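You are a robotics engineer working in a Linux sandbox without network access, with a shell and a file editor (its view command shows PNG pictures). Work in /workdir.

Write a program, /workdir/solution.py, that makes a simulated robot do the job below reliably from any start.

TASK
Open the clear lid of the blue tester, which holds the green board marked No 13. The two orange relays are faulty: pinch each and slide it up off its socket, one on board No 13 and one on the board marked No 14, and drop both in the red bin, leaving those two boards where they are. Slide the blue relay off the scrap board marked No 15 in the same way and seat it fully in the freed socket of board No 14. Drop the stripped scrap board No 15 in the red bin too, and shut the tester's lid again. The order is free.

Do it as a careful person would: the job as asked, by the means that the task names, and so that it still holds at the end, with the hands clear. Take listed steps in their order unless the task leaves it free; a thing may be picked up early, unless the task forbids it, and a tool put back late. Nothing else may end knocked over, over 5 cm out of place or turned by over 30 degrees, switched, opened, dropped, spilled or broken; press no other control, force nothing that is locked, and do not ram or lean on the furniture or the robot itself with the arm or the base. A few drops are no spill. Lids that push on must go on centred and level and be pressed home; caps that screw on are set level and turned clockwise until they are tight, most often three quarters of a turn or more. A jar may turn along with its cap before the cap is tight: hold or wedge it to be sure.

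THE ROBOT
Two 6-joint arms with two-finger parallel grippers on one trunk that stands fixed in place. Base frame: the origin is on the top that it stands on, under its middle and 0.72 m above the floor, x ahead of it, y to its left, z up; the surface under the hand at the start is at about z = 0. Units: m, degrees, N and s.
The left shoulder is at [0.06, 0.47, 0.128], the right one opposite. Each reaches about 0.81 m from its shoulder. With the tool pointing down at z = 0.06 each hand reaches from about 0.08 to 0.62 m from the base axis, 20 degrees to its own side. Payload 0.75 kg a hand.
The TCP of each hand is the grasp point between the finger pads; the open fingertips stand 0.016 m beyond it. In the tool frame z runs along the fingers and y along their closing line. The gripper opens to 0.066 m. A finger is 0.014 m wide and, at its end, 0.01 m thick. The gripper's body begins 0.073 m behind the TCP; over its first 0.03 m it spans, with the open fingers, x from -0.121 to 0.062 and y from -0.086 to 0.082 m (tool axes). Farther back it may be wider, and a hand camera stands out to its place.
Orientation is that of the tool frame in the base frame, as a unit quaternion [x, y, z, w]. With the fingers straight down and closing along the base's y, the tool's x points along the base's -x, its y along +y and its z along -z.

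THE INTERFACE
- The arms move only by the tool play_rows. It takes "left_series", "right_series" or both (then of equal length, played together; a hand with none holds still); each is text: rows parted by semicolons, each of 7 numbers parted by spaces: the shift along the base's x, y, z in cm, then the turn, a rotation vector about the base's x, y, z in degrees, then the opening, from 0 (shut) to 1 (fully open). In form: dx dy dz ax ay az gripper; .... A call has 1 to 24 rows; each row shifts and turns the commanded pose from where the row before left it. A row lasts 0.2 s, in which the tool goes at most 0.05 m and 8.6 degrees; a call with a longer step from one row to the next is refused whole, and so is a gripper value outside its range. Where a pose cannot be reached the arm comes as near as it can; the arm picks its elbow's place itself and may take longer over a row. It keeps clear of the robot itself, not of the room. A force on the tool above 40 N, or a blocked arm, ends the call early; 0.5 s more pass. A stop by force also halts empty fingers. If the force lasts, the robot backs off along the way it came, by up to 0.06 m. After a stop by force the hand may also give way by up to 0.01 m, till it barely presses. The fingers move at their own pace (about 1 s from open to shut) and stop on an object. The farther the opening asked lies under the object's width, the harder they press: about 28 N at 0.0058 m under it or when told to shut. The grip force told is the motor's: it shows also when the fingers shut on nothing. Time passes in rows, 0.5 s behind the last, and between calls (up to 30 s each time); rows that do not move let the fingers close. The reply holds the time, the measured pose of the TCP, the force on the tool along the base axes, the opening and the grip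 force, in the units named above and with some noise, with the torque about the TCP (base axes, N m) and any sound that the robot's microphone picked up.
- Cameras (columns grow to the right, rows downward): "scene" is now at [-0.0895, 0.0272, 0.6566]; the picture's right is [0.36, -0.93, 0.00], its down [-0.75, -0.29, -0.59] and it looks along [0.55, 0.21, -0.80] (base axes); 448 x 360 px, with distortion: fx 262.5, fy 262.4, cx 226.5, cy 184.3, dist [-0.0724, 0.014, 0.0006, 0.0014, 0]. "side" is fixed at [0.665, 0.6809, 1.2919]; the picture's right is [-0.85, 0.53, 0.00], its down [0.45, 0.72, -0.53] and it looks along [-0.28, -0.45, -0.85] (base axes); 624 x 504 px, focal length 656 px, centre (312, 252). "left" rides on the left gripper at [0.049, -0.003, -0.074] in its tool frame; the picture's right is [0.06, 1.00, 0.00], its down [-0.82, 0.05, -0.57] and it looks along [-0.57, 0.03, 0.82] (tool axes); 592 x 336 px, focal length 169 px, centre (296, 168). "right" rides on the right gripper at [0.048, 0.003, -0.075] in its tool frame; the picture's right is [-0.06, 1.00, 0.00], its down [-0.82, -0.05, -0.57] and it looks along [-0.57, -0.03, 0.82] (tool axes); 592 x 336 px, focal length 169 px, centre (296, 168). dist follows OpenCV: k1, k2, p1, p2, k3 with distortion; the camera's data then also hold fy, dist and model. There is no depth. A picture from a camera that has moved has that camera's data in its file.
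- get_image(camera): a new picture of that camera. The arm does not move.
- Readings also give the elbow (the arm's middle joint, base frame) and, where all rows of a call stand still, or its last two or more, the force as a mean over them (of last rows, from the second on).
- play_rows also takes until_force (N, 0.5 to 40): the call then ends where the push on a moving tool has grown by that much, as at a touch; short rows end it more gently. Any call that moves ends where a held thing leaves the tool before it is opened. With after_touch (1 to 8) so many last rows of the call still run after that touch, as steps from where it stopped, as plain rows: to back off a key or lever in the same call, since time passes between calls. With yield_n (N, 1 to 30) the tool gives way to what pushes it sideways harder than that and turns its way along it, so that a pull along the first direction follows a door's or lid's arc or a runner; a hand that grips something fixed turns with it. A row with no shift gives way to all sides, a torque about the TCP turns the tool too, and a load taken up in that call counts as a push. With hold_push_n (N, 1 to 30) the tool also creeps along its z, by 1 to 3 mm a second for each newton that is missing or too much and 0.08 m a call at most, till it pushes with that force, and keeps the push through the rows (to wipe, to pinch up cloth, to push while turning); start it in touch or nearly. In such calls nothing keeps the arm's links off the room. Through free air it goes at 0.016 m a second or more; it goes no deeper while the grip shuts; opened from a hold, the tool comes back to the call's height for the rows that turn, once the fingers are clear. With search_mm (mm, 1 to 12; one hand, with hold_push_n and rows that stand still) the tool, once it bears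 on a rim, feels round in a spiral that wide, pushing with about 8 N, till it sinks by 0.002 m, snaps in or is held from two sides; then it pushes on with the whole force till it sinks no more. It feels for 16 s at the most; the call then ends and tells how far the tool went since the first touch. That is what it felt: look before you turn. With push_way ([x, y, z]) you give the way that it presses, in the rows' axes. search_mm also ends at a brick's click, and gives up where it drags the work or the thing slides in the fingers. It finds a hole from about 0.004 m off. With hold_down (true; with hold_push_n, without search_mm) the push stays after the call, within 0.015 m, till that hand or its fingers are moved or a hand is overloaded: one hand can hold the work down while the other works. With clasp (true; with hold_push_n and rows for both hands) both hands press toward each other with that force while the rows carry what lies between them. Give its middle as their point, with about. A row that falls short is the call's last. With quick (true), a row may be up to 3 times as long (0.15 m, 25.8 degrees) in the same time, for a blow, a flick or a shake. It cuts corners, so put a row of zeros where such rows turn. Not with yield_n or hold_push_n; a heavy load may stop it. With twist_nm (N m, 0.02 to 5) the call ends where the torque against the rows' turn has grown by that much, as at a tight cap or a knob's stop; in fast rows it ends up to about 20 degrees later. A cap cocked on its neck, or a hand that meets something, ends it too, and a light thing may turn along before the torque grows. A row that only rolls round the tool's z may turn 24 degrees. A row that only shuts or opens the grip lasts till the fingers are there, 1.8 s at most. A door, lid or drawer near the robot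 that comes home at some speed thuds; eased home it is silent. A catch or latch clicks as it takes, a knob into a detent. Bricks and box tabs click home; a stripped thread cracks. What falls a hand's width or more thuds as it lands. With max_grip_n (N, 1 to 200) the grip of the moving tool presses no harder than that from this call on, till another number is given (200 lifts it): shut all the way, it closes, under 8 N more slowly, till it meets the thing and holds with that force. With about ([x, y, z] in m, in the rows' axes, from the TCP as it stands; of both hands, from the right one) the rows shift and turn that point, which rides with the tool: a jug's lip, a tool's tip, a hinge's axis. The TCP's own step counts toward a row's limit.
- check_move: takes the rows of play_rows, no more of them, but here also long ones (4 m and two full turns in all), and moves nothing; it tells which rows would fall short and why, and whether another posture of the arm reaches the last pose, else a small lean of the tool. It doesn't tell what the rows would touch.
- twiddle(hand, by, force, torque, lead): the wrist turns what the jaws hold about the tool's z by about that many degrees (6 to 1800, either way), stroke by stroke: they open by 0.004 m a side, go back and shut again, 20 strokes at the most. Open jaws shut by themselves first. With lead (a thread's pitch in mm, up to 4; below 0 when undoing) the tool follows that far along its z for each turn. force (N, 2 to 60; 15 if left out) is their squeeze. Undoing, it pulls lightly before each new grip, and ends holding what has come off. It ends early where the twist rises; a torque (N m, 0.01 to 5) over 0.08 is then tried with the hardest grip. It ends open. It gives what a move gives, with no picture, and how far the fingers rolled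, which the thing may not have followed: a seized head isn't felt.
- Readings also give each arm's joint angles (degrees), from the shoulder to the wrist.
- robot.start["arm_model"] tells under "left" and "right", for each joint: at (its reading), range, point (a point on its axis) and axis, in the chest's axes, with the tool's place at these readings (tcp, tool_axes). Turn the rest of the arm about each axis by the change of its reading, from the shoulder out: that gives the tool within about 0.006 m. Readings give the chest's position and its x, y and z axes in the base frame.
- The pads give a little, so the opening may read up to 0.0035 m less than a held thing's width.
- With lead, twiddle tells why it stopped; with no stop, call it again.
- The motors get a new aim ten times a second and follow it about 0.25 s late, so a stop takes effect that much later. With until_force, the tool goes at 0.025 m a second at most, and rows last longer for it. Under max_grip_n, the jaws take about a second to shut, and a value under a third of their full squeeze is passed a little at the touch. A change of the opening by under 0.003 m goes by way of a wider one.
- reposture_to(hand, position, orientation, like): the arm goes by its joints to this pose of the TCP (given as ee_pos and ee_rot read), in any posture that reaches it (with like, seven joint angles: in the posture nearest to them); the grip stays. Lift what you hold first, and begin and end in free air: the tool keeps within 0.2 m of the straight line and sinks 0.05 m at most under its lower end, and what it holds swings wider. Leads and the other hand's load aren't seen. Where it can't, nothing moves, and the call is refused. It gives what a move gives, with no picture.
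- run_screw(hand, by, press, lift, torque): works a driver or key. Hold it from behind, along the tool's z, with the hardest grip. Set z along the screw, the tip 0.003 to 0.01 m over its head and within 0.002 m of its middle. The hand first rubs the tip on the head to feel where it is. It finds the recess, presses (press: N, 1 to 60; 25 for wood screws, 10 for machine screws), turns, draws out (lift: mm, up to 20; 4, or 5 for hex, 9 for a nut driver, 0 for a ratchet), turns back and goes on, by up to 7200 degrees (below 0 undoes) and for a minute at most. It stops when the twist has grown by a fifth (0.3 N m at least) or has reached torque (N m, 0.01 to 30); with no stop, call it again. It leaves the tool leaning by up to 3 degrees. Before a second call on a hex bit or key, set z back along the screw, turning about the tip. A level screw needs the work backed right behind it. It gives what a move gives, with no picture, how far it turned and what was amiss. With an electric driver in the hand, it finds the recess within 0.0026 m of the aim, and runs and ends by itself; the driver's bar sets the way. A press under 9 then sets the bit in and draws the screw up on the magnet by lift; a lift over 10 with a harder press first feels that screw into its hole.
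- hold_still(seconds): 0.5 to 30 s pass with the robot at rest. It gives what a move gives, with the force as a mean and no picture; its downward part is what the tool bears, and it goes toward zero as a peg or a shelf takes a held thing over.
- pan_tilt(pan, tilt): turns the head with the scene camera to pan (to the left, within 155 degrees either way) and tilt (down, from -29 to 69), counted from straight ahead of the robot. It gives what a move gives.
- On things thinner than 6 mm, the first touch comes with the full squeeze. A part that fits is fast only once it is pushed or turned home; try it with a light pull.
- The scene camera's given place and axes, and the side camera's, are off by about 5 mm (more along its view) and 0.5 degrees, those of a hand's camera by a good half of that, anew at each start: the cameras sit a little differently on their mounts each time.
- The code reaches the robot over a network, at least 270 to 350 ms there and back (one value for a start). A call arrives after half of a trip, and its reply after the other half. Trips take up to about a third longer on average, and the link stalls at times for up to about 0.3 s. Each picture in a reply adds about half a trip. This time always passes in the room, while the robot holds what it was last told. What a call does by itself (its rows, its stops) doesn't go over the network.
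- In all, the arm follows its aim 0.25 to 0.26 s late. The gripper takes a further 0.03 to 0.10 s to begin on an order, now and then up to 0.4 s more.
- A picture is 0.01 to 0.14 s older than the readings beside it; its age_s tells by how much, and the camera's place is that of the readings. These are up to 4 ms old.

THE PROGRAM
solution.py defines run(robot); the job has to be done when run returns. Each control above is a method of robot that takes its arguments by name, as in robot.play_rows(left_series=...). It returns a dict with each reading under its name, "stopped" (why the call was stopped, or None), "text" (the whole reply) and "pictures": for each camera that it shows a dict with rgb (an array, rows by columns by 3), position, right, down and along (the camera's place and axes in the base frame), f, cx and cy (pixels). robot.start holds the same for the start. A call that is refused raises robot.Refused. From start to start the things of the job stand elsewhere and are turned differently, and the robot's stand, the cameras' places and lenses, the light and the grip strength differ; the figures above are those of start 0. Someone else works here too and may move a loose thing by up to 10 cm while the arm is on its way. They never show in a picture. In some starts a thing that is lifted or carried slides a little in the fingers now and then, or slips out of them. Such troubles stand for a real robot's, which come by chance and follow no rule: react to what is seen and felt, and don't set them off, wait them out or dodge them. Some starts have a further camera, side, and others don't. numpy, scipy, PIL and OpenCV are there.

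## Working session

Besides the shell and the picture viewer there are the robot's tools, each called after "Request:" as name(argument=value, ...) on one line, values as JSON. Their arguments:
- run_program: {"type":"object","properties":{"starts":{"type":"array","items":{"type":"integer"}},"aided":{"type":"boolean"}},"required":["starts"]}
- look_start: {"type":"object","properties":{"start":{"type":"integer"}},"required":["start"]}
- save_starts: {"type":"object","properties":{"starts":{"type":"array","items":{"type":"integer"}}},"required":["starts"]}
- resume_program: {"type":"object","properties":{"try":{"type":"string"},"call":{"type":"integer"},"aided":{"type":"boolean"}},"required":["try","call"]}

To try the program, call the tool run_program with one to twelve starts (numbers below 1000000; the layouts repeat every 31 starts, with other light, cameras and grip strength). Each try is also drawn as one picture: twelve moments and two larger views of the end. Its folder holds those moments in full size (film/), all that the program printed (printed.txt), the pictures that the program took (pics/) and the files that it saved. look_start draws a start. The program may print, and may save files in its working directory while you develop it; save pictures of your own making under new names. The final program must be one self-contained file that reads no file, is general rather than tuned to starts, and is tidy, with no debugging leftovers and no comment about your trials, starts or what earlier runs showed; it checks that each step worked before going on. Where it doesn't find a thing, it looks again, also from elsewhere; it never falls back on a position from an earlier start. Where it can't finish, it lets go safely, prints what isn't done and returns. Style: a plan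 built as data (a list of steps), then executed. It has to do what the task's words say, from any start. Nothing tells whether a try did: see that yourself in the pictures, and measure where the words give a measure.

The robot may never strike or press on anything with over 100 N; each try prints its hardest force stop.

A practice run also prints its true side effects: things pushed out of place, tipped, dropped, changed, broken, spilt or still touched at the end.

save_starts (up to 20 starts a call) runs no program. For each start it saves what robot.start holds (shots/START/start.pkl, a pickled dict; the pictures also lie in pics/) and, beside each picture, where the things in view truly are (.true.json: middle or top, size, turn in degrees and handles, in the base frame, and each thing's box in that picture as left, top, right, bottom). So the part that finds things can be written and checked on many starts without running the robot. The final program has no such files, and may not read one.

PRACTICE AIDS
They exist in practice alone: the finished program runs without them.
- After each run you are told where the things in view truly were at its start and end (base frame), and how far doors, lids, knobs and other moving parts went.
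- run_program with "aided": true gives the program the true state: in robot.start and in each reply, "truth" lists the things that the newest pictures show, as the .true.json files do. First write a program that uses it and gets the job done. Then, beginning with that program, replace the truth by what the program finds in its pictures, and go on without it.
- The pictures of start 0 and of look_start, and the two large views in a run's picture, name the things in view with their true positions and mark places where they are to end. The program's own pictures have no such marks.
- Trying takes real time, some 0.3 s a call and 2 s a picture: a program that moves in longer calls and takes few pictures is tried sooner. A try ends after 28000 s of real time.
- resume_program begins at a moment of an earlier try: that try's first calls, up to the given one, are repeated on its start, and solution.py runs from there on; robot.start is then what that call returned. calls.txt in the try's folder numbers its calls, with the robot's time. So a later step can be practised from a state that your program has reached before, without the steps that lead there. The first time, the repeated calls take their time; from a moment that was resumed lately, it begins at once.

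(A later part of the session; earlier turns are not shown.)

View /workdir/runs/049_start135/film.png

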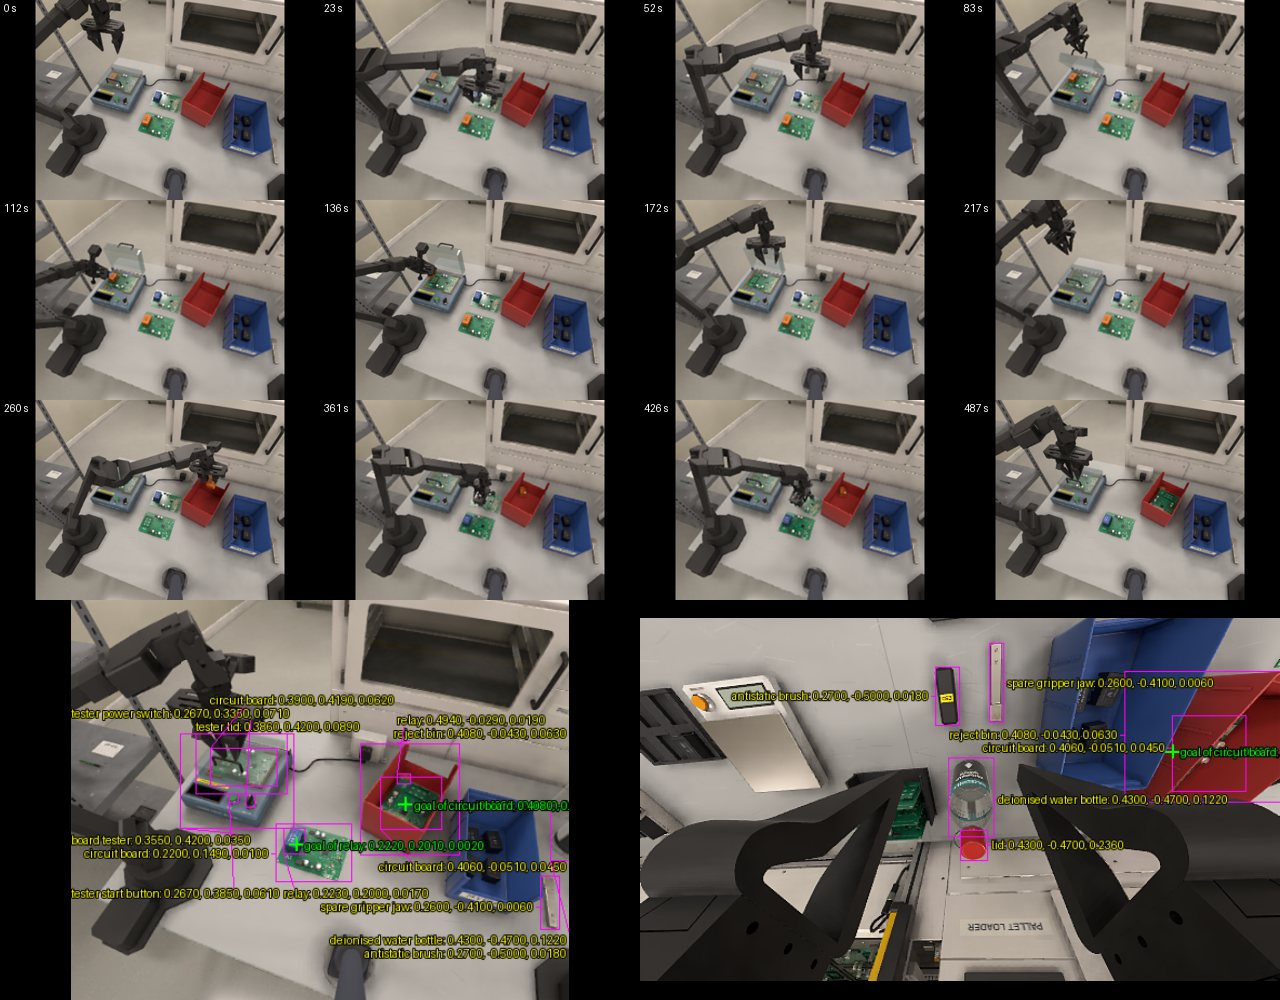

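Request:
run_program(starts=[136,137,138,139,140,141])

```text
start 136: the program ran to its end; ended at 463 s after 170 calls; force stops 0; side effects: none; picture: runs/050_start136/film.png
truly, at the start (base frame, m): tester lid middle [0.386, 0.47, 0.089], turned to -0.0 degrees (shut 0.0, open 85.0); relay middle [0.392, 0.522, 0.069], turned -90.0 degrees; reject bin middle [0.441, -0.016, 0.063], turned 84.0 degrees; relay middle [0.222, 0.252, 0.017], turned -90.0 degrees; relay middle [0.382, 0.252, 0.017], turned -90.0 degrees; relay socket of board No 14 top [0.222, 0.252, 0.002], turned -90.0 degrees; circuit board middle [0.38, 0.2, 0.01], turned -90.0 degrees; lid middle [0.43, -0.42, 0.236], turned -90.0 degrees; deionised water bottle middle [0.43, -0.42, 0.122], turned -90.0 degrees; tester power switch middle [0.267, 0.385, 0.071], turned to 0.0 degrees (shut 0.0, open 90.0); tester start button middle [0.267, 0.435, 0.061], slid to -0.0 (shut 0.0, open 0.004); antistatic brush middle [0.27, -0.45, 0.018], turned -90.0 degrees; circuit board middle [0.435, -0.61, 0.064], turned -90.0 degrees; spare gripper jaw middle [0.26, -0.36, 0.006], turned -90.0 degrees; circuit board middle [0.39, 0.47, 0.062], turned -90.0 degrees; circuit board middle [0.22, 0.2, 0.01], turned -90.0 degrees
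truly, at the end (base frame, m): tester lid middle [0.386, 0.47, 0.089], turned to -0.0 degrees (shut 0.0, open 85.0); relay middle [0.378, -0.019, 0.019], turned 110.0 degrees; reject bin middle [0.441, -0.015, 0.063], turned 84.0 degrees; relay middle [0.493, -0.017, 0.02], turned 157.0 degrees; relay middle [0.222, 0.255, 0.017], turned -90.0 degrees; relay socket of board No 14 top [0.222, 0.255, 0.002], turned -90.0 degrees; circuit board middle [0.444, -0.018, 0.046], turned 174.0 degrees; lid middle [0.43, -0.42, 0.236], turned -90.0 degrees; tester power switch middle [0.267, 0.385, 0.071], turned to 0.0 degrees (shut 0.0, open 90.0); deionised water bottle middle [0.43, -0.42, 0.122], turned -90.0 degrees; tester start button middle [0.267, 0.435, 0.061], slid to -0.0 (shut 0.0, open 0.004); antistatic brush middle [0.27, -0.45, 0.018], turned -90.0 degrees; circuit board middle [0.22, 0.203, 0.01], turned -90.0 degrees; circuit board middle [0.435, -0.61, 0.064], turned -90.0 degrees; spare gripper jaw middle [0.26, -0.36, 0.006], turned -90.0 degrees; circuit board middle [0.475, -0.61, 0.064], turned -90.0 degrees
truly, parts that move: tester lid turns from 0 (shut) to 85 (open) degrees: -0 at the start, -0 to 83.6 on the way, -0 at the end; tester power switch turns from 0 (shut) to 90 (open) degrees: 0 at the start, 0 to 0 on the way, 0 at the end; tester start button slides from 0 (shut) to 4 (open) mm: -0 at the start, -0 to -0 on the way, -0 at the end; loader magazine door turns from 0 (shut) to 90 (open) degrees: 0 at the start, 0 to 0 on the way, 0 at the end
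find the boards and the bin
open the tester's lid
drop the relay of board No 13 in the bin
shut the tester's lid
see that the relay of board No 13 is in the bin
drop the relay of board No 14 in the bin
seat the blue relay on board No 14
drop board No 15 in the bin
see that the blue relay is still seated
take the hand clear
All done.

start 137: the program ran to its end; ended at 457 s after 168 calls; force stops 0; side effects: none; picture: runs/050_start137/film.png
truly, at the start (base frame, m): tester lid middle [0.386, 0.42, 0.089], turned to -0.0 degrees (shut 0.0, open 85.0); relay middle [0.392, 0.472, 0.069], turned -90.0 degrees; reject bin middle [0.235, -0.061, 0.063], turned 91.0 degrees; relay middle [0.222, 0.202, 0.017], turned -90.0 degrees; relay middle [0.382, 0.202, 0.017], turned -90.0 degrees; relay socket of board No 14 top [0.222, 0.202, 0.002], turned -90.0 degrees; circuit board middle [0.38, 0.15, 0.01], turned -90.0 degrees; lid middle [0.43, -0.47, 0.236], turned -90.0 degrees; deionised water bottle middle [0.43, -0.47, 0.122], turned -90.0 degrees; tester power switch middle [0.267, 0.335, 0.071], turned to 0.0 degrees (shut 0.0, open 90.0); antistatic brush middle [0.27, -0.5, 0.018], turned -90.0 degrees; tester start button middle [0.267, 0.385, 0.061], slid to -0.0 (shut 0.0, open 0.004); spare gripper jaw middle [0.26, -0.41, 0.006], turned -90.0 degrees; circuit board middle [0.39, 0.42, 0.062], turned -90.0 degrees; circuit board middle [0.435, -0.66, 0.064], turned -90.0 degrees; board tester middle [0.355, 0.42, 0.035], turned -90.0 degrees
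truly, at the end (base frame, m): tester lid middle [0.386, 0.42, 0.089], turned to -0.0 degrees (shut 0.0, open 85.0); relay middle [0.161, -0.072, 0.019], turned -66.0 degrees; reject bin middle [0.235, -0.06, 0.063], turned 92.0 degrees; relay middle [0.241, -0.055, 0.019], turned -78.0 degrees; relay middle [0.224, 0.201, 0.017], turned -90.0 degrees; relay socket of board No 14 top [0.223, 0.202, 0.002], turned -90.0 degrees; circuit board middle [0.224, -0.058, 0.044], turned -179.0 degrees; lid middle [0.43, -0.47, 0.236], turned -90.0 degrees; tester power switch middle [0.267, 0.335, 0.071], turned to 0.0 degrees (shut 0.0, open 90.0); tester start button middle [0.267, 0.385, 0.061], slid to -0.0 (shut 0.0, open 0.004); deionised water bottle middle [0.43, -0.47, 0.122], turned -90.0 degrees; antistatic brush middle [0.27, -0.5, 0.018], turned -90.0 degrees; circuit board middle [0.39, 0.42, 0.062], turned -90.0 degrees; board tester middle [0.355, 0.42, 0.035], turned -90.0 degrees; spare gripper jaw middle [0.26, -0.41, 0.006], turned -90.0 degrees; circuit board middle [0.221, 0.15, 0.01], turned -90.0 degrees
truly, parts that move: tester lid turns from 0 (shut) to 85 (open) degrees: -0 at the start, -0 to 82.7 on the way, -0 at the end; tester power switch turns from 0 (shut) to 90 (open) degrees: 0 at the start, 0 to 0 on the way, 0 at the end; tester start button slides from 0 (shut) to 4 (open) mm: -0 at the start, -0 to -0 on the way, -0 at the end
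find the boards and the bin
open the tester's lid
drop the relay of board No 13 in the bin
shut the tester's lid
see that the relay of board No 13 is in the bin
drop the relay of board No 14 in the bin
seat the blue relay on board No 14
drop board No 15 in the bin
see that the blue relay is still seated
take the hand clear
All done.

start 138: the program ran to its end; ended at 457 s after 168 calls; force stops 0; side effects: none; picture: runs/050_start138/film.png
truly, at the start (base frame, m): tester lid middle [0.386, 0.37, 0.089], turned to -0.0 degrees (shut 0.0, open 85.0); relay middle [0.392, 0.422, 0.069], turned -90.0 degrees; reject bin middle [0.416, -0.1, 0.063], turned -107.0 degrees; relay middle [0.222, 0.152, 0.017], turned -90.0 degrees; relay middle [0.382, 0.152, 0.017], turned -90.0 degrees; relay socket of board No 14 top [0.222, 0.152, 0.002], turned -90.0 degrees; circuit board middle [0.38, 0.1, 0.01], turned -90.0 degrees; lid middle [0.43, -0.52, 0.236], turned -90.0 degrees; deionised water bottle middle [0.43, -0.52, 0.122], turned -90.0 degrees; antistatic brush middle [0.27, -0.55, 0.018], turned -90.0 degrees; spare gripper jaw middle [0.26, -0.46, 0.006], turned -90.0 degrees; tester start button middle [0.267, 0.335, 0.061], slid to -0.0 (shut 0.0, open 0.004); tester power switch middle [0.267, 0.285, 0.071], turned to 0.0 degrees (shut 0.0, open 90.0); stock bin middle [0.315, -0.295, 0.063], turned -90.0 degrees; relay middle [0.29, -0.321, 0.019], turned -92.0 degrees; circuit board middle [0.39, 0.37, 0.062], turned -90.0 degrees
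truly, at the end (base frame, m): tester lid middle [0.386, 0.37, 0.089], turned to -0.0 degrees (shut 0.0, open 85.0); relay middle [0.347, -0.081, 0.029], turned 144.0 degrees; reject bin middle [0.415, -0.1, 0.063], turned -107.0 degrees; relay middle [0.489, -0.171, 0.029], turned 160.0 degrees; relay middle [0.221, 0.151, 0.017], turned -90.0 degrees; relay socket of board No 14 top [0.222, 0.152, 0.002], turned -90.0 degrees; circuit board middle [0.436, -0.085, 0.05], turned 163.0 degrees; lid middle [0.43, -0.52, 0.236], turned -90.0 degrees; tester power switch middle [0.267, 0.285, 0.071], turned to 0.0 degrees (shut 0.0, open 90.0); tester start button middle [0.267, 0.335, 0.061], slid to -0.0 (shut 0.0, open 0.004); deionised water bottle middle [0.43, -0.52, 0.122], turned -90.0 degrees; circuit board middle [0.39, 0.37, 0.062], turned -90.0 degrees; board tester middle [0.355, 0.37, 0.035], turned -90.0 degrees; antistatic brush middle [0.27, -0.55, 0.018], turned -90.0 degrees; spare gripper jaw middle [0.26, -0.46, 0.006], turned -90.0 degrees; stock bin middle [0.315, -0.295, 0.063], turned -90.0 degrees
truly, parts that move: tester lid turns from 0 (shut) to 85 (open) degrees: -0 at the start, -0 to 85 on the way, -0 at the end; tester start button slides from 0 (shut) to 4 (open) mm: -0 at the start, -0 to -0 on the way, -0 at the end; tester power switch turns from 0 (shut) to 90 (open) degrees: 0 at the start, 0 to 0 on the way, 0 at the end; loader magazine door turns from 0 (shut) to 90 (open) degrees: 0 at the start, 0 to 0 on the way, 0 at the end
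find the boards and the bin
open the tester's lid
drop the relay of board No 13 in the bin
shut the tester's lid
see that the relay of board No 13 is in the bin
drop the relay of board No 14 in the bin
seat the blue relay on board No 14
drop board No 15 in the bin
see that the blue relay is still seated
take the hand clear
All done.

start 139: the program ran to its end; ended at 502 s after 189 calls; force stops 0; side effects: none; picture: runs/050_start139/film.png
truly, at the start (base frame, m): tester lid middle [0.386, 0.42, 0.089], turned to -0.0 degrees (shut 0.0, open 85.0); relay middle [0.392, 0.472, 0.069], turned -90.0 degrees; reject bin middle [0.309, -0.065, 0.063], turned -96.0 degrees; relay middle [0.222, 0.202, 0.017], turned -90.0 degrees; relay middle [0.382, 0.202, 0.017], turned -90.0 degrees; relay socket of board No 14 top [0.222, 0.202, 0.002], turned -90.0 degrees; circuit board middle [0.38, 0.15, 0.01], turned -90.0 degrees; lid middle [0.43, -0.47, 0.236], turned -90.0 degrees; deionised water bottle middle [0.43, -0.47, 0.122], turned -90.0 degrees; tester power switch middle [0.267, 0.335, 0.071], turned to 0.0 degrees (shut 0.0, open 90.0); antistatic brush middle [0.27, -0.5, 0.018], turned -90.0 degrees; tester start button middle [0.267, 0.385, 0.061], slid to -0.0 (shut 0.0, open 0.004); spare gripper jaw middle [0.26, -0.41, 0.006], turned -90.0 degrees; circuit board middle [0.39, 0.42, 0.062], turned -90.0 degrees; circuit board middle [0.435, -0.66, 0.064], turned -90.0 degrees; board tester middle [0.355, 0.42, 0.035], turned -90.0 degrees
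truly, at the end (base frame, m): tester lid middle [0.386, 0.42, 0.089], turned to -0.0 degrees (shut 0.0, open 85.0); relay middle [0.248, -0.094, 0.019], turned -110.0 degrees; reject bin middle [0.309, -0.065, 0.063], turned -96.0 degrees; relay middle [0.31, -0.07, 0.019], turned -80.0 degrees; relay middle [0.221, 0.202, 0.017], turned -90.0 degrees; relay socket of board No 14 top [0.221, 0.203, 0.002], turned -90.0 degrees; circuit board middle [0.295, -0.047, 0.041], turned 174.0 degrees; lid middle [0.43, -0.47, 0.236], turned -90.0 degrees; tester power switch middle [0.267, 0.335, 0.071], turned to 0.0 degrees (shut 0.0, open 90.0); tester start button middle [0.267, 0.385, 0.061], slid to -0.0 (shut 0.0, open 0.004); deionised water bottle middle [0.43, -0.47, 0.122], turned -90.0 degrees; antistatic brush middle [0.27, -0.5, 0.018], turned -90.0 degrees; circuit board middle [0.39, 0.419, 0.062], turned -90.0 degrees; board tester middle [0.355, 0.42, 0.035], turned -90.0 degrees; spare gripper jaw middle [0.26, -0.41, 0.006], turned -90.0 degrees; circuit board middle [0.219, 0.151, 0.01], turned -90.0 degrees
truly, parts that move: tester lid turns from 0 (shut) to 85 (open) degrees: -0 at the start, -0 to 82.7 on the way, -0 at the end; tester power switch turns from 0 (shut) to 90 (open) degrees: 0 at the start, 0 to 0 on the way, 0 at the end; tester start button slides from 0 (shut) to 4 (open) mm: -0 at the start, -0 to -0 on the way, -0 at the end
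find the boards and the bin
open the tester's lid
drop the relay of board No 13 in the bin
shut the tester's lid
see that the relay of board No 13 is in the bin
drop the relay of board No 14 in the bin
seat the blue relay on board No 14
drop board No 15 in the bin
see that the blue relay is still seated
take the hand clear
All done.

start 140: the program ran to its end; ended at 483 s after 174 calls; force stops 0; side effects: none; picture: runs/050_start140/film.png
truly, at the start (base frame, m): tester lid middle [0.386, 0.42, 0.089], turned to -0.0 degrees (shut 0.0, open 85.0); relay middle [0.392, 0.472, 0.069], turned -90.0 degrees; reject bin middle [0.355, -0.058, 0.063], turned 84.0 degrees; relay middle [0.222, 0.202, 0.017], turned -90.0 degrees; relay middle [0.382, 0.202, 0.017], turned -90.0 degrees; relay socket of board No 14 top [0.222, 0.202, 0.002], turned -90.0 degrees; circuit board middle [0.38, 0.15, 0.01], turned -90.0 degrees; lid middle [0.43, -0.47, 0.236], turned -90.0 degrees; tester power switch middle [0.267, 0.335, 0.071], turned to 0.0 degrees (shut 0.0, open 90.0); deionised water bottle middle [0.43, -0.47, 0.122], turned -90.0 degrees; tester start button middle [0.267, 0.385, 0.061], slid to -0.0 (shut 0.0, open 0.004); antistatic brush middle [0.27, -0.5, 0.018], turned -90.0 degrees; circuit board middle [0.39, 0.42, 0.062], turned -90.0 degrees; board tester middle [0.355, 0.42, 0.035], turned -90.0 degrees; spare gripper jaw middle [0.26, -0.41, 0.006], turned -90.0 degrees; circuit board middle [0.435, -0.66, 0.064], turned -90.0 degrees
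truly, at the end (base frame, m): tester lid middle [0.386, 0.42, 0.089], turned to -0.0 degrees (shut 0.0, open 85.0); relay middle [0.327, -0.073, 0.019], turned 84.0 degrees; reject bin middle [0.355, -0.059, 0.063], turned 84.0 degrees; relay middle [0.409, -0.112, 0.02], turned 81.0 degrees; relay middle [0.222, 0.203, 0.017], turned -90.0 degrees; relay socket of board No 14 top [0.222, 0.203, 0.002], turned -90.0 degrees; circuit board middle [0.357, -0.041, 0.037], turned 174.0 degrees; lid middle [0.43, -0.47, 0.236], turned -90.0 degrees; tester power switch middle [0.267, 0.335, 0.071], turned to 0.0 degrees (shut 0.0, open 90.0); tester start button middle [0.267, 0.385, 0.061], slid to -0.0 (shut 0.0, open 0.004); deionised water bottle middle [0.43, -0.47, 0.122], turned -90.0 degrees; antistatic brush middle [0.27, -0.5, 0.018], turned -90.0 degrees; circuit board middle [0.39, 0.42, 0.062], turned -90.0 degrees; board tester middle [0.355, 0.42, 0.035], turned -90.0 degrees; spare gripper jaw middle [0.26, -0.41, 0.006], turned -90.0 degrees; circuit board middle [0.22, 0.151, 0.01], turned -90.0 degrees
truly, parts that move: tester lid turns from 0 (shut) to 85 (open) degrees: -0 at the start, -0 to 84.3 on the way, -0 at the end; tester power switch turns from 0 (shut) to 90 (open) degrees: 0 at the start, 0 to 0 on the way, 0 at the end; tester start button slides from 0 (shut) to 4 (open) mm: -0 at the start, -0 to -0 on the way, -0 at the end; loader magazine door turns from 0 (shut) to 90 (open) degrees: 0 at the start, 0 to 0 on the way, 0 at the end
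find the boards and the bin
open the tester's lid
drop the relay of board No 13 in the bin
shut the tester's lid
see that the relay of board No 13 is in the bin
drop the relay of board No 14 in the bin
seat the blue relay on board No 14
drop board No 15 in the bin
see that the blue relay is still seated
take the hand clear
All done.

start 141: the program ran to its end; ended at 454 s after 170 calls; force stops 0; side effects: none; picture: runs/050_start141/film.png
truly, at the start (base frame, m): tester lid middle [0.386, 0.42, 0.089], turned to -0.0 degrees (shut 0.0, open 85.0); relay middle [0.392, 0.472, 0.069], turned -90.0 degrees; reject bin middle [0.293, -0.058, 0.063], turned 81.0 degrees; relay middle [0.222, 0.202, 0.017], turned -90.0 degrees; relay middle [0.382, 0.202, 0.017], turned -90.0 degrees; relay socket of board No 14 top [0.222, 0.202, 0.002], turned -90.0 degrees; circuit board middle [0.38, 0.15, 0.01], turned -90.0 degrees; lid middle [0.43, -0.47, 0.236], turned -90.0 degrees; deionised water bottle middle [0.43, -0.47, 0.122], turned -90.0 degrees; tester power switch middle [0.267, 0.335, 0.071], turned to 0.0 degrees (shut 0.0, open 90.0); tester start button middle [0.267, 0.385, 0.061], slid to -0.0 (shut 0.0, open 0.004); circuit board middle [0.39, 0.42, 0.062], turned -90.0 degrees; board tester middle [0.355, 0.42, 0.035], turned -90.0 degrees; antistatic brush middle [0.27, -0.5, 0.018], turned -90.0 degrees; spare gripper jaw middle [0.26, -0.41, 0.006], turned -90.0 degrees; circuit board middle [0.435, -0.66, 0.064], turned -90.0 degrees
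truly, at the end (base frame, m): tester lid middle [0.386, 0.42, 0.089], turned to -0.0 degrees (shut 0.0, open 85.0); relay middle [0.213, -0.04, 0.029], turned -139.0 degrees; reject bin middle [0.293, -0.055, 0.063], turned 81.0 degrees; relay middle [0.295, -0.058, 0.019], turned -90.0 degrees; relay middle [0.222, 0.2, 0.017], turned -90.0 degrees; relay socket of board No 14 top [0.222, 0.2, 0.002], turned -90.0 degrees; circuit board middle [0.332, -0.052, 0.04], turned 170.0 degrees; lid middle [0.43, -0.47, 0.236], turned -90.0 degrees; tester power switch middle [0.267, 0.335, 0.071], turned to 0.0 degrees (shut 0.0, open 90.0); tester start button middle [0.267, 0.385, 0.061], slid to -0.0 (shut 0.0, open 0.004); deionised water bottle middle [0.43, -0.47, 0.122], turned -90.0 degrees; antistatic brush middle [0.27, -0.5, 0.018], turned -90.0 degrees; circuit board middle [0.389, 0.419, 0.062], turned -90.0 degrees; board tester middle [0.355, 0.42, 0.035], turned -90.0 degrees; spare gripper jaw middle [0.26, -0.41, 0.006], turned -90.0 degrees; circuit board middle [0.22, 0.148, 0.01], turned -90.0 degrees
truly, parts that move: tester lid turns from 0 (shut) to 85 (open) degrees: -0 at the start, -0 to 82.7 on the way, -0 at the end; tester power switch turns from 0 (shut) to 90 (open) degrees: 0 at the start, 0 to 0 on the way, 0 at the end; tester start button slides from 0 (shut) to 4 (open) mm: -0 at the start, -0 to -0 on the way, -0 at the end
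find the boards and the bin
open the tester's lid
drop the relay of board No 13 in the bin
shut the tester's lid
see that the relay of board No 13 is in the bin
drop the relay of board No 14 in the bin
seat the blue relay on board No 14
drop board No 15 in the bin
see that the blue relay is still seated
take the hand clear
All done.
```

Request:
run_program(starts=[142,143,144,145,146,147])

```text
start 142: the program ran to its end; ended at 382 s after 167 calls; force stops 0; side effects: none; picture: runs/051_start142/film.png
truly, at the start (base frame, m): tester lid middle [0.386, 0.42, 0.089], turned to -0.0 degrees (shut 0.0, open 85.0); relay middle [0.392, 0.472, 0.069], turned -90.0 degrees; reject bin middle [0.269, -0.024, 0.063], turned 91.0 degrees; relay middle [0.222, 0.202, 0.017], turned -90.0 degrees; relay middle [0.382, 0.202, 0.017], turned -90.0 degrees; relay socket of board No 14 top [0.222, 0.202, 0.002], turned -90.0 degrees; circuit board middle [0.38, 0.15, 0.01], turned -90.0 degrees; lid middle [0.43, -0.47, 0.236], turned -90.0 degrees; deionised water bottle middle [0.43, -0.47, 0.122], turned -90.0 degrees; tester power switch middle [0.267, 0.335, 0.071], turned to 0.0 degrees (shut 0.0, open 90.0); tester start button middle [0.267, 0.385, 0.061], slid to -0.0 (shut 0.0, open 0.004); antistatic brush middle [0.27, -0.5, 0.018], turned -90.0 degrees; spare gripper jaw middle [0.26, -0.41, 0.006], turned -90.0 degrees; circuit board middle [0.39, 0.42, 0.062], turned -90.0 degrees; circuit board middle [0.435, -0.66, 0.064], turned -90.0 degrees; board tester middle [0.355, 0.42, 0.035], turned -90.0 degrees
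truly, at the end (base frame, m): tester lid middle [0.386, 0.42, 0.089], turned to -0.0 degrees (shut 0.0, open 85.0); relay middle [0.196, -0.01, 0.029], turned -14.0 degrees; reject bin middle [0.268, -0.024, 0.063], turned 91.0 degrees; relay middle [0.281, -0.023, 0.019], turned -99.0 degrees; relay middle [0.223, 0.201, 0.017], turned -90.0 degrees; relay socket of board No 14 top [0.222, 0.201, 0.002], turned -90.0 degrees; circuit board middle [0.304, -0.027, 0.044], turned -179.0 degrees; lid middle [0.43, -0.47, 0.236], turned -90.0 degrees; tester power switch middle [0.267, 0.335, 0.071], turned to 0.0 degrees (shut 0.0, open 90.0); tester start button middle [0.267, 0.385, 0.061], slid to -0.0 (shut 0.0, open 0.004); deionised water bottle middle [0.43, -0.47, 0.122], turned -90.0 degrees; antistatic brush middle [0.27, -0.5, 0.018], turned -90.0 degrees; circuit board middle [0.39, 0.42, 0.062], turned -90.0 degrees; board tester middle [0.355, 0.42, 0.035], turned -90.0 degrees; spare gripper jaw middle [0.26, -0.41, 0.006], turned -90.0 degrees; circuit board middle [0.22, 0.149, 0.01], turned -90.0 degrees
truly, parts that move: tester lid turns from 0 (shut) to 85 (open) degrees: -0 at the start, -0 to 82.4 on the way, -0 at the end; tester power switch turns from 0 (shut) to 90 (open) degrees: 0 at the start, 0 to 0 on the way, 0 at the end; tester start button slides from 0 (shut) to 4 (open) mm: -0 at the start, -0 to -0 on the way, -0 at the end
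find the boards and the bin
open the tester's lid
drop the relay of board No 13 in the bin
shut the tester's lid
see that the relay of board No 13 is in the bin
drop the relay of board No 14 in the bin
seat the blue relay on board No 14
drop board No 15 in the bin
see that the blue relay is still seated
take the hand clear
All done.

start 143: the program ran to its end; ended at 389 s after 164 calls; force stops 0; side effects: none; picture: runs/051_start143/film.png
truly, at the start (base frame, m): tester lid middle [0.386, 0.42, 0.089], turned to -0.0 degrees (shut 0.0, open 85.0); relay middle [0.392, 0.472, 0.069], turned -90.0 degrees; reject bin middle [0.293, -0.057, 0.063], turned -91.0 degrees; relay middle [0.222, 0.202, 0.017], turned -90.0 degrees; relay middle [0.382, 0.202, 0.017], turned -90.0 degrees; relay socket of board No 14 top [0.222, 0.202, 0.002], turned -90.0 degrees; circuit board middle [0.38, 0.15, 0.01], turned -90.0 degrees; lid middle [0.43, -0.47, 0.236], turned -90.0 degrees; deionised water bottle middle [0.43, -0.47, 0.122], turned -90.0 degrees; tester power switch middle [0.267, 0.335, 0.071], turned to 0.0 degrees (shut 0.0, open 90.0); antistatic brush middle [0.27, -0.5, 0.018], turned -90.0 degrees; tester start button middle [0.267, 0.385, 0.061], slid to -0.0 (shut 0.0, open 0.004); spare gripper jaw middle [0.26, -0.41, 0.006], turned -90.0 degrees; circuit board middle [0.435, -0.66, 0.064], turned -90.0 degrees; circuit board middle [0.39, 0.42, 0.062], turned -90.0 degrees; stock bin middle [0.315, -0.245, 0.063], turned -90.0 degrees
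truly, at the end (base frame, m): tester lid middle [0.386, 0.42, 0.089], turned to -0.0 degrees (shut 0.0, open 85.0); relay middle [0.241, -0.094, 0.019], turned -173.0 degrees; reject bin middle [0.293, -0.055, 0.063], turned -91.0 degrees; relay middle [0.308, -0.08, 0.02], turned -103.0 degrees; relay middle [0.222, 0.2, 0.017], turned -90.0 degrees; relay socket of board No 14 top [0.222, 0.201, 0.002], turned -90.0 degrees; circuit board middle [0.278, -0.039, 0.038], turned 179.0 degrees; lid middle [0.43, -0.47, 0.236], turned -90.0 degrees; tester power switch middle [0.267, 0.335, 0.071], turned to 0.0 degrees (shut 0.0, open 90.0); tester start button middle [0.267, 0.385, 0.061], slid to -0.0 (shut 0.0, open 0.004); deionised water bottle middle [0.43, -0.47, 0.122], turned -90.0 degrees; antistatic brush middle [0.27, -0.5, 0.018], turned -90.0 degrees; circuit board middle [0.39, 0.421, 0.062], turned -90.0 degrees; spare gripper jaw middle [0.26, -0.41, 0.006], turned -90.0 degrees; board tester middle [0.355, 0.42, 0.035], turned -90.0 degrees; circuit board middle [0.22, 0.149, 0.01], turned -90.0 degrees
truly, parts that move: tester lid turns from 0 (shut) to 85 (open) degrees: -0 at the start, -0 to 82.8 on the way, -0 at the end; tester power switch turns from 0 (shut) to 90 (open) degrees: 0 at the start, 0 to 0 on the way, 0 at the end; tester start button slides from 0 (shut) to 4 (open) mm: -0 at the start, -0 to -0 on the way, -0 at the end
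find the boards and the bin
open the tester's lid
drop the relay of board No 13 in the bin
shut the tester's lid
see that the relay of board No 13 is in the bin
drop the relay of board No 14 in the bin
seat the blue relay on board No 14
drop board No 15 in the bin
see that the blue relay is still seated
take the hand clear
All done.

start 144: the program ran to its end; ended at 409 s after 180 calls; force stops 0; side effects: none; picture: runs/051_start144/film.png
truly, at the start (base frame, m): tester lid middle [0.386, 0.47, 0.089], turned to -0.0 degrees (shut 0.0, open 85.0); relay middle [0.392, 0.522, 0.069], turned -90.0 degrees; reject bin middle [0.336, -0.002, 0.063], turned -90.0 degrees; relay middle [0.222, 0.252, 0.017], turned -90.0 degrees; relay middle [0.382, 0.252, 0.017], turned -90.0 degrees; relay socket of board No 14 top [0.222, 0.252, 0.002], turned -90.0 degrees; circuit board middle [0.38, 0.2, 0.01], turned -90.0 degrees; lid middle [0.43, -0.42, 0.236], turned -90.0 degrees; deionised water bottle middle [0.43, -0.42, 0.122], turned -90.0 degrees; tester power switch middle [0.267, 0.385, 0.071], turned to 0.0 degrees (shut 0.0, open 90.0); tester start button middle [0.267, 0.435, 0.061], slid to -0.0 (shut 0.0, open 0.004); antistatic brush middle [0.27, -0.45, 0.018], turned -90.0 degrees; circuit board middle [0.435, -0.61, 0.064], turned -90.0 degrees; spare gripper jaw middle [0.26, -0.36, 0.006], turned -90.0 degrees; circuit board middle [0.39, 0.47, 0.062], turned -90.0 degrees; circuit board middle [0.475, -0.61, 0.064], turned -90.0 degrees
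truly, at the end (base frame, m): tester lid middle [0.386, 0.47, 0.089], turned to -0.0 degrees (shut 0.0, open 85.0); relay middle [0.243, 0.012, 0.02], turned -79.0 degrees; reject bin middle [0.336, -0.001, 0.063], turned -91.0 degrees; relay middle [0.366, -0.005, 0.019], turned -90.0 degrees; relay middle [0.222, 0.252, 0.017], turned -89.0 degrees; relay socket of board No 14 top [0.222, 0.252, 0.002], turned -90.0 degrees; circuit board middle [0.338, 0.02, 0.041], turned 179.0 degrees; lid middle [0.43, -0.42, 0.236], turned -90.0 degrees; tester power switch middle [0.267, 0.385, 0.071], turned to 0.0 degrees (shut 0.0, open 90.0); deionised water bottle middle [0.43, -0.42, 0.122], turned -90.0 degrees; tester start button middle [0.267, 0.435, 0.061], slid to -0.0 (shut 0.0, open 0.004); antistatic brush middle [0.27, -0.45, 0.018], turned -90.0 degrees; circuit board middle [0.22, 0.2, 0.01], turned -90.0 degrees; circuit board middle [0.435, -0.61, 0.064], turned -90.0 degrees; spare gripper jaw middle [0.26, -0.36, 0.006], turned -90.0 degrees; circuit board middle [0.475, -0.61, 0.064], turned -90.0 degrees
truly, parts that move: tester lid turns from 0 (shut) to 85 (open) degrees: -0 at the start, -0 to 83.5 on the way, -0 at the end; tester power switch turns from 0 (shut) to 90 (open) degrees: 0 at the start, 0 to 0 on the way, 0 at the end; tester start button slides from 0 (shut) to 4 (open) mm: -0 at the start, -0 to -0 on the way, -0 at the end
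find the boards and the bin
open the tester's lid
drop the relay of board No 13 in the bin
shut the tester's lid
see that the relay of board No 13 is in the bin
drop the relay of board No 14 in the bin
seat the blue relay on board No 14
drop board No 15 in the bin
see that the blue relay is still seated
take the hand clear
All done.

start 145: the program ran to its end; ended at 518 s after 234 calls; force stops 0; side effects: none; picture: runs/051_start145/film.png
truly, at the start (base frame, m): tester lid middle [0.386, 0.42, 0.089], turned to -0.0 degrees (shut 0.0, open 85.0); relay middle [0.392, 0.472, 0.069], turned -90.0 degrees; reject bin middle [0.25, -0.056, 0.063], turned 88.0 degrees; relay middle [0.222, 0.202, 0.017], turned -90.0 degrees; relay middle [0.382, 0.202, 0.017], turned -90.0 degrees; relay socket of board No 14 top [0.222, 0.202, 0.002], turned -90.0 degrees; circuit board middle [0.38, 0.15, 0.01], turned -90.0 degrees; lid middle [0.43, -0.47, 0.236], turned -90.0 degrees; tester power switch middle [0.267, 0.335, 0.071], turned to 0.0 degrees (shut 0.0, open 90.0); deionised water bottle middle [0.43, -0.47, 0.122], turned -90.0 degrees; tester start button middle [0.267, 0.385, 0.061], slid to -0.0 (shut 0.0, open 0.004); circuit board middle [0.39, 0.42, 0.062], turned -90.0 degrees; antistatic brush middle [0.27, -0.5, 0.018], turned -90.0 degrees; board tester middle [0.355, 0.42, 0.035], turned -90.0 degrees; spare gripper jaw middle [0.26, -0.41, 0.006], turned -90.0 degrees; circuit board middle [0.435, -0.66, 0.064], turned -90.0 degrees
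truly, at the end (base frame, m): tester lid middle [0.386, 0.42, 0.089], turned to -0.0 degrees (shut 0.0, open 85.0); relay middle [0.17, -0.095, 0.02], turned 28.0 degrees; reject bin middle [0.25, -0.053, 0.063], turned 89.0 degrees; relay middle [0.243, -0.065, 0.019], turned -105.0 degrees; relay middle [0.222, 0.201, 0.017], turned -90.0 degrees; relay socket of board No 14 top [0.222, 0.201, 0.002], turned -90.0 degrees; circuit board middle [0.241, -0.036, 0.04], turned 178.0 degrees; lid middle [0.43, -0.47, 0.236], turned -90.0 degrees; tester power switch middle [0.267, 0.335, 0.071], turned to 0.0 degrees (shut 0.0, open 90.0); tester start button middle [0.267, 0.385, 0.061], slid to -0.0 (shut 0.0, open 0.004); deionised water bottle middle [0.43, -0.47, 0.122], turned -90.0 degrees; antistatic brush middle [0.27, -0.5, 0.018], turned -90.0 degrees; circuit board middle [0.39, 0.419, 0.062], turned -90.0 degrees; board tester middle [0.355, 0.42, 0.035], turned -90.0 degrees; spare gripper jaw middle [0.26, -0.41, 0.006], turned -90.0 degrees; circuit board middle [0.22, 0.149, 0.01], turned -90.0 degrees
truly, parts that move: tester lid turns from 0 (shut) to 85 (open) degrees: -0 at the start, -0 to 82.7 on the way, -0 at the end; tester power switch turns from 0 (shut) to 90 (open) degrees: 0 at the start, 0 to 0 on the way, 0 at the end; tester start button slides from 0 (shut) to 4 (open) mm: -0 at the start, -0 to -0 on the way, -0 at the end
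find the boards and the bin
open the tester's lid
drop the relay of board No 13 in the bin
shut the tester's lid
see that the relay of board No 13 is in the bin
drop the relay of board No 14 in the bin
seat the blue relay on board No 14
  setback: stopped in row 13 (left hand): the held thing left the tool; the commanded pose is now the measured one
drop board No 15 in the bin
  setback: stopped in row 14 (left hand): the held thing left the tool; the commanded pose is now the measured one
see that the blue relay is still seated
take the hand clear
All done.

start 146: the program ran to its end; ended at 401 s after 169 calls; force stops 0; side effects: none; picture: runs/051_start146/film.png
truly, at the start (base frame, m): tester lid middle [0.386, 0.37, 0.089], turned to -0.0 degrees (shut 0.0, open 85.0); relay middle [0.392, 0.422, 0.069], turned -90.0 degrees; reject bin middle [0.402, -0.097, 0.063], turned -94.0 degrees; relay middle [0.222, 0.152, 0.017], turned -90.0 degrees; relay middle [0.382, 0.152, 0.017], turned -90.0 degrees; relay socket of board No 14 top [0.222, 0.152, 0.002], turned -90.0 degrees; circuit board middle [0.38, 0.1, 0.01], turned -90.0 degrees; lid middle [0.43, -0.52, 0.236], turned -90.0 degrees; deionised water bottle middle [0.43, -0.52, 0.122], turned -90.0 degrees; tester power switch middle [0.267, 0.285, 0.071], turned to 0.0 degrees (shut 0.0, open 90.0); tester start button middle [0.267, 0.335, 0.061], slid to -0.0 (shut 0.0, open 0.004); antistatic brush middle [0.27, -0.55, 0.018], turned -90.0 degrees; spare gripper jaw middle [0.26, -0.46, 0.006], turned -90.0 degrees; circuit board middle [0.39, 0.37, 0.062], turned -90.0 degrees; stock bin middle [0.315, -0.295, 0.063], turned -90.0 degrees; board tester middle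 [0.355, 0.37, 0.035], turned -90.0 degrees
truly, at the end (base frame, m): tester lid middle [0.386, 0.37, 0.089], turned to -0.0 degrees (shut 0.0, open 85.0); relay middle [0.328, -0.056, 0.02], turned -94.0 degrees; reject bin middle [0.403, -0.096, 0.063], turned -94.0 degrees; relay middle [0.433, -0.103, 0.019], turned -111.0 degrees; relay middle [0.223, 0.151, 0.017], turned -90.0 degrees; relay socket of board No 14 top [0.222, 0.152, 0.002], turned -90.0 degrees; circuit board middle [0.402, -0.107, 0.045], turned 177.0 degrees; lid middle [0.43, -0.52, 0.236], turned -90.0 degrees; tester power switch middle [0.267, 0.285, 0.071], turned to 0.0 degrees (shut 0.0, open 90.0); tester start button middle [0.267, 0.335, 0.061], slid to -0.0 (shut 0.0, open 0.004); deionised water bottle middle [0.43, -0.52, 0.122], turned -90.0 degrees; circuit board middle [0.39, 0.37, 0.062], turned -90.0 degrees; board tester middle [0.355, 0.37, 0.035], turned -90.0 degrees; antistatic brush middle [0.27, -0.55, 0.018], turned -90.0 degrees; spare gripper jaw middle [0.26, -0.46, 0.006], turned -90.0 degrees; stock bin middle [0.315, -0.295, 0.063], turned -90.0 degrees
truly, parts that move: tester lid turns from 0 (shut) to 85 (open) degrees: -0 at the start, -0 to 82.8 on the way, -0 at the end; tester power switch turns from 0 (shut) to 90 (open) degrees: 0 at the start, 0 to 0 on the way, 0 at the end; tester start button slides from 0 (shut) to 4 (open) mm: -0 at the start, -0 to -0 on the way, -0 at the end; loader magazine door turns from 0 (shut) to 90 (open) degrees: 0 at the start, 0 to 0 on the way, 0 at the end
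find the boards and the bin
open the tester's lid
drop the relay of board No 13 in the bin
shut the tester's lid
see that the relay of board No 13 is in the bin
drop the relay of board No 14 in the bin
seat the blue relay on board No 14
drop board No 15 in the bin
see that the blue relay is still seated
take the hand clear
All done.

start 147: the program ran to its end; ended at 410 s after 176 calls; force stops 0; side effects: none; picture: runs/051_start147/film.png
truly, at the start (base frame, m): tester lid middle [0.386, 0.37, 0.089], turned to -0.0 degrees (shut 0.0, open 85.0); relay middle [0.392, 0.422, 0.069], turned -90.0 degrees; reject bin middle [0.376, -0.069, 0.063], turned 90.0 degrees; relay middle [0.222, 0.152, 0.017], turned -90.0 degrees; relay middle [0.382, 0.152, 0.017], turned -90.0 degrees; relay socket of board No 14 top [0.222, 0.152, 0.002], turned -90.0 degrees; circuit board middle [0.38, 0.1, 0.01], turned -90.0 degrees; lid middle [0.43, -0.52, 0.236], turned -90.0 degrees; deionised water bottle middle [0.43, -0.52, 0.122], turned -90.0 degrees; tester start button middle [0.267, 0.335, 0.061], slid to -0.0 (shut 0.0, open 0.004); tester power switch middle [0.267, 0.285, 0.071], turned to 0.0 degrees (shut 0.0, open 90.0); circuit board middle [0.39, 0.37, 0.062], turned -90.0 degrees; board tester middle [0.355, 0.37, 0.035], turned -90.0 degrees; antistatic brush middle [0.27, -0.55, 0.018], turned -90.0 degrees; spare gripper jaw middle [0.26, -0.46, 0.006], turned -90.0 degrees; stock bin middle [0.315, -0.295, 0.063], turned -90.0 degrees
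truly, at the end (base frame, m): tester lid middle [0.386, 0.37, 0.089], turned to -0.0 degrees (shut 0.0, open 85.0); relay middle [0.292, -0.063, 0.029], turned -179.0 degrees; reject bin middle [0.376, -0.067, 0.063], turned 90.0 degrees; relay middle [0.428, -0.051, 0.02], turned -167.0 degrees; relay middle [0.221, 0.153, 0.017], turned -90.0 degrees; relay socket of board No 14 top [0.221, 0.154, 0.002], turned -90.0 degrees; circuit board middle [0.38, -0.075, 0.039], turned -179.0 degrees; lid middle [0.43, -0.52, 0.236], turned -90.0 degrees; tester power switch middle [0.267, 0.285, 0.071], turned to 0.0 degrees (shut 0.0, open 90.0); tester start button middle [0.267, 0.335, 0.061], slid to -0.0 (shut 0.0, open 0.004); deionised water bottle middle [0.43, -0.52, 0.122], turned -90.0 degrees; circuit board middle [0.39, 0.371, 0.062], turned -90.0 degrees; board tester middle [0.355, 0.37, 0.035], turned -90.0 degrees; antistatic brush middle [0.27, -0.55, 0.018], turned -90.0 degrees; spare gripper jaw middle [0.26, -0.46, 0.006], turned -90.0 degrees; stock bin middle [0.315, -0.295, 0.063], turned -90.0 degrees
truly, parts that move: tester lid turns from 0 (shut) to 85 (open) degrees: -0 at the start, -0 to 83.9 on the way, -0 at the end; tester start button slides from 0 (shut) to 4 (open) mm: -0 at the start, -0 to -0 on the way, -0 at the end; tester power switch turns from 0 (shut) to 90 (open) degrees: 0 at the start, 0 to 0 on the way, 0 at the end; loader magazine door turns from 0 (shut) to 90 (open) degrees: 0 at the start, 0 to 0 on the way, 0 at the end
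find the boards and the bin
open the tester's lid
drop the relay of board No 13 in the bin
shut the tester's lid
see that the relay of board No 13 is in the bin
drop the relay of board No 14 in the bin
seat the blue relay on board No 14
drop board No 15 in the bin
see that the blue relay is still seated
take the hand clear
All done.
```

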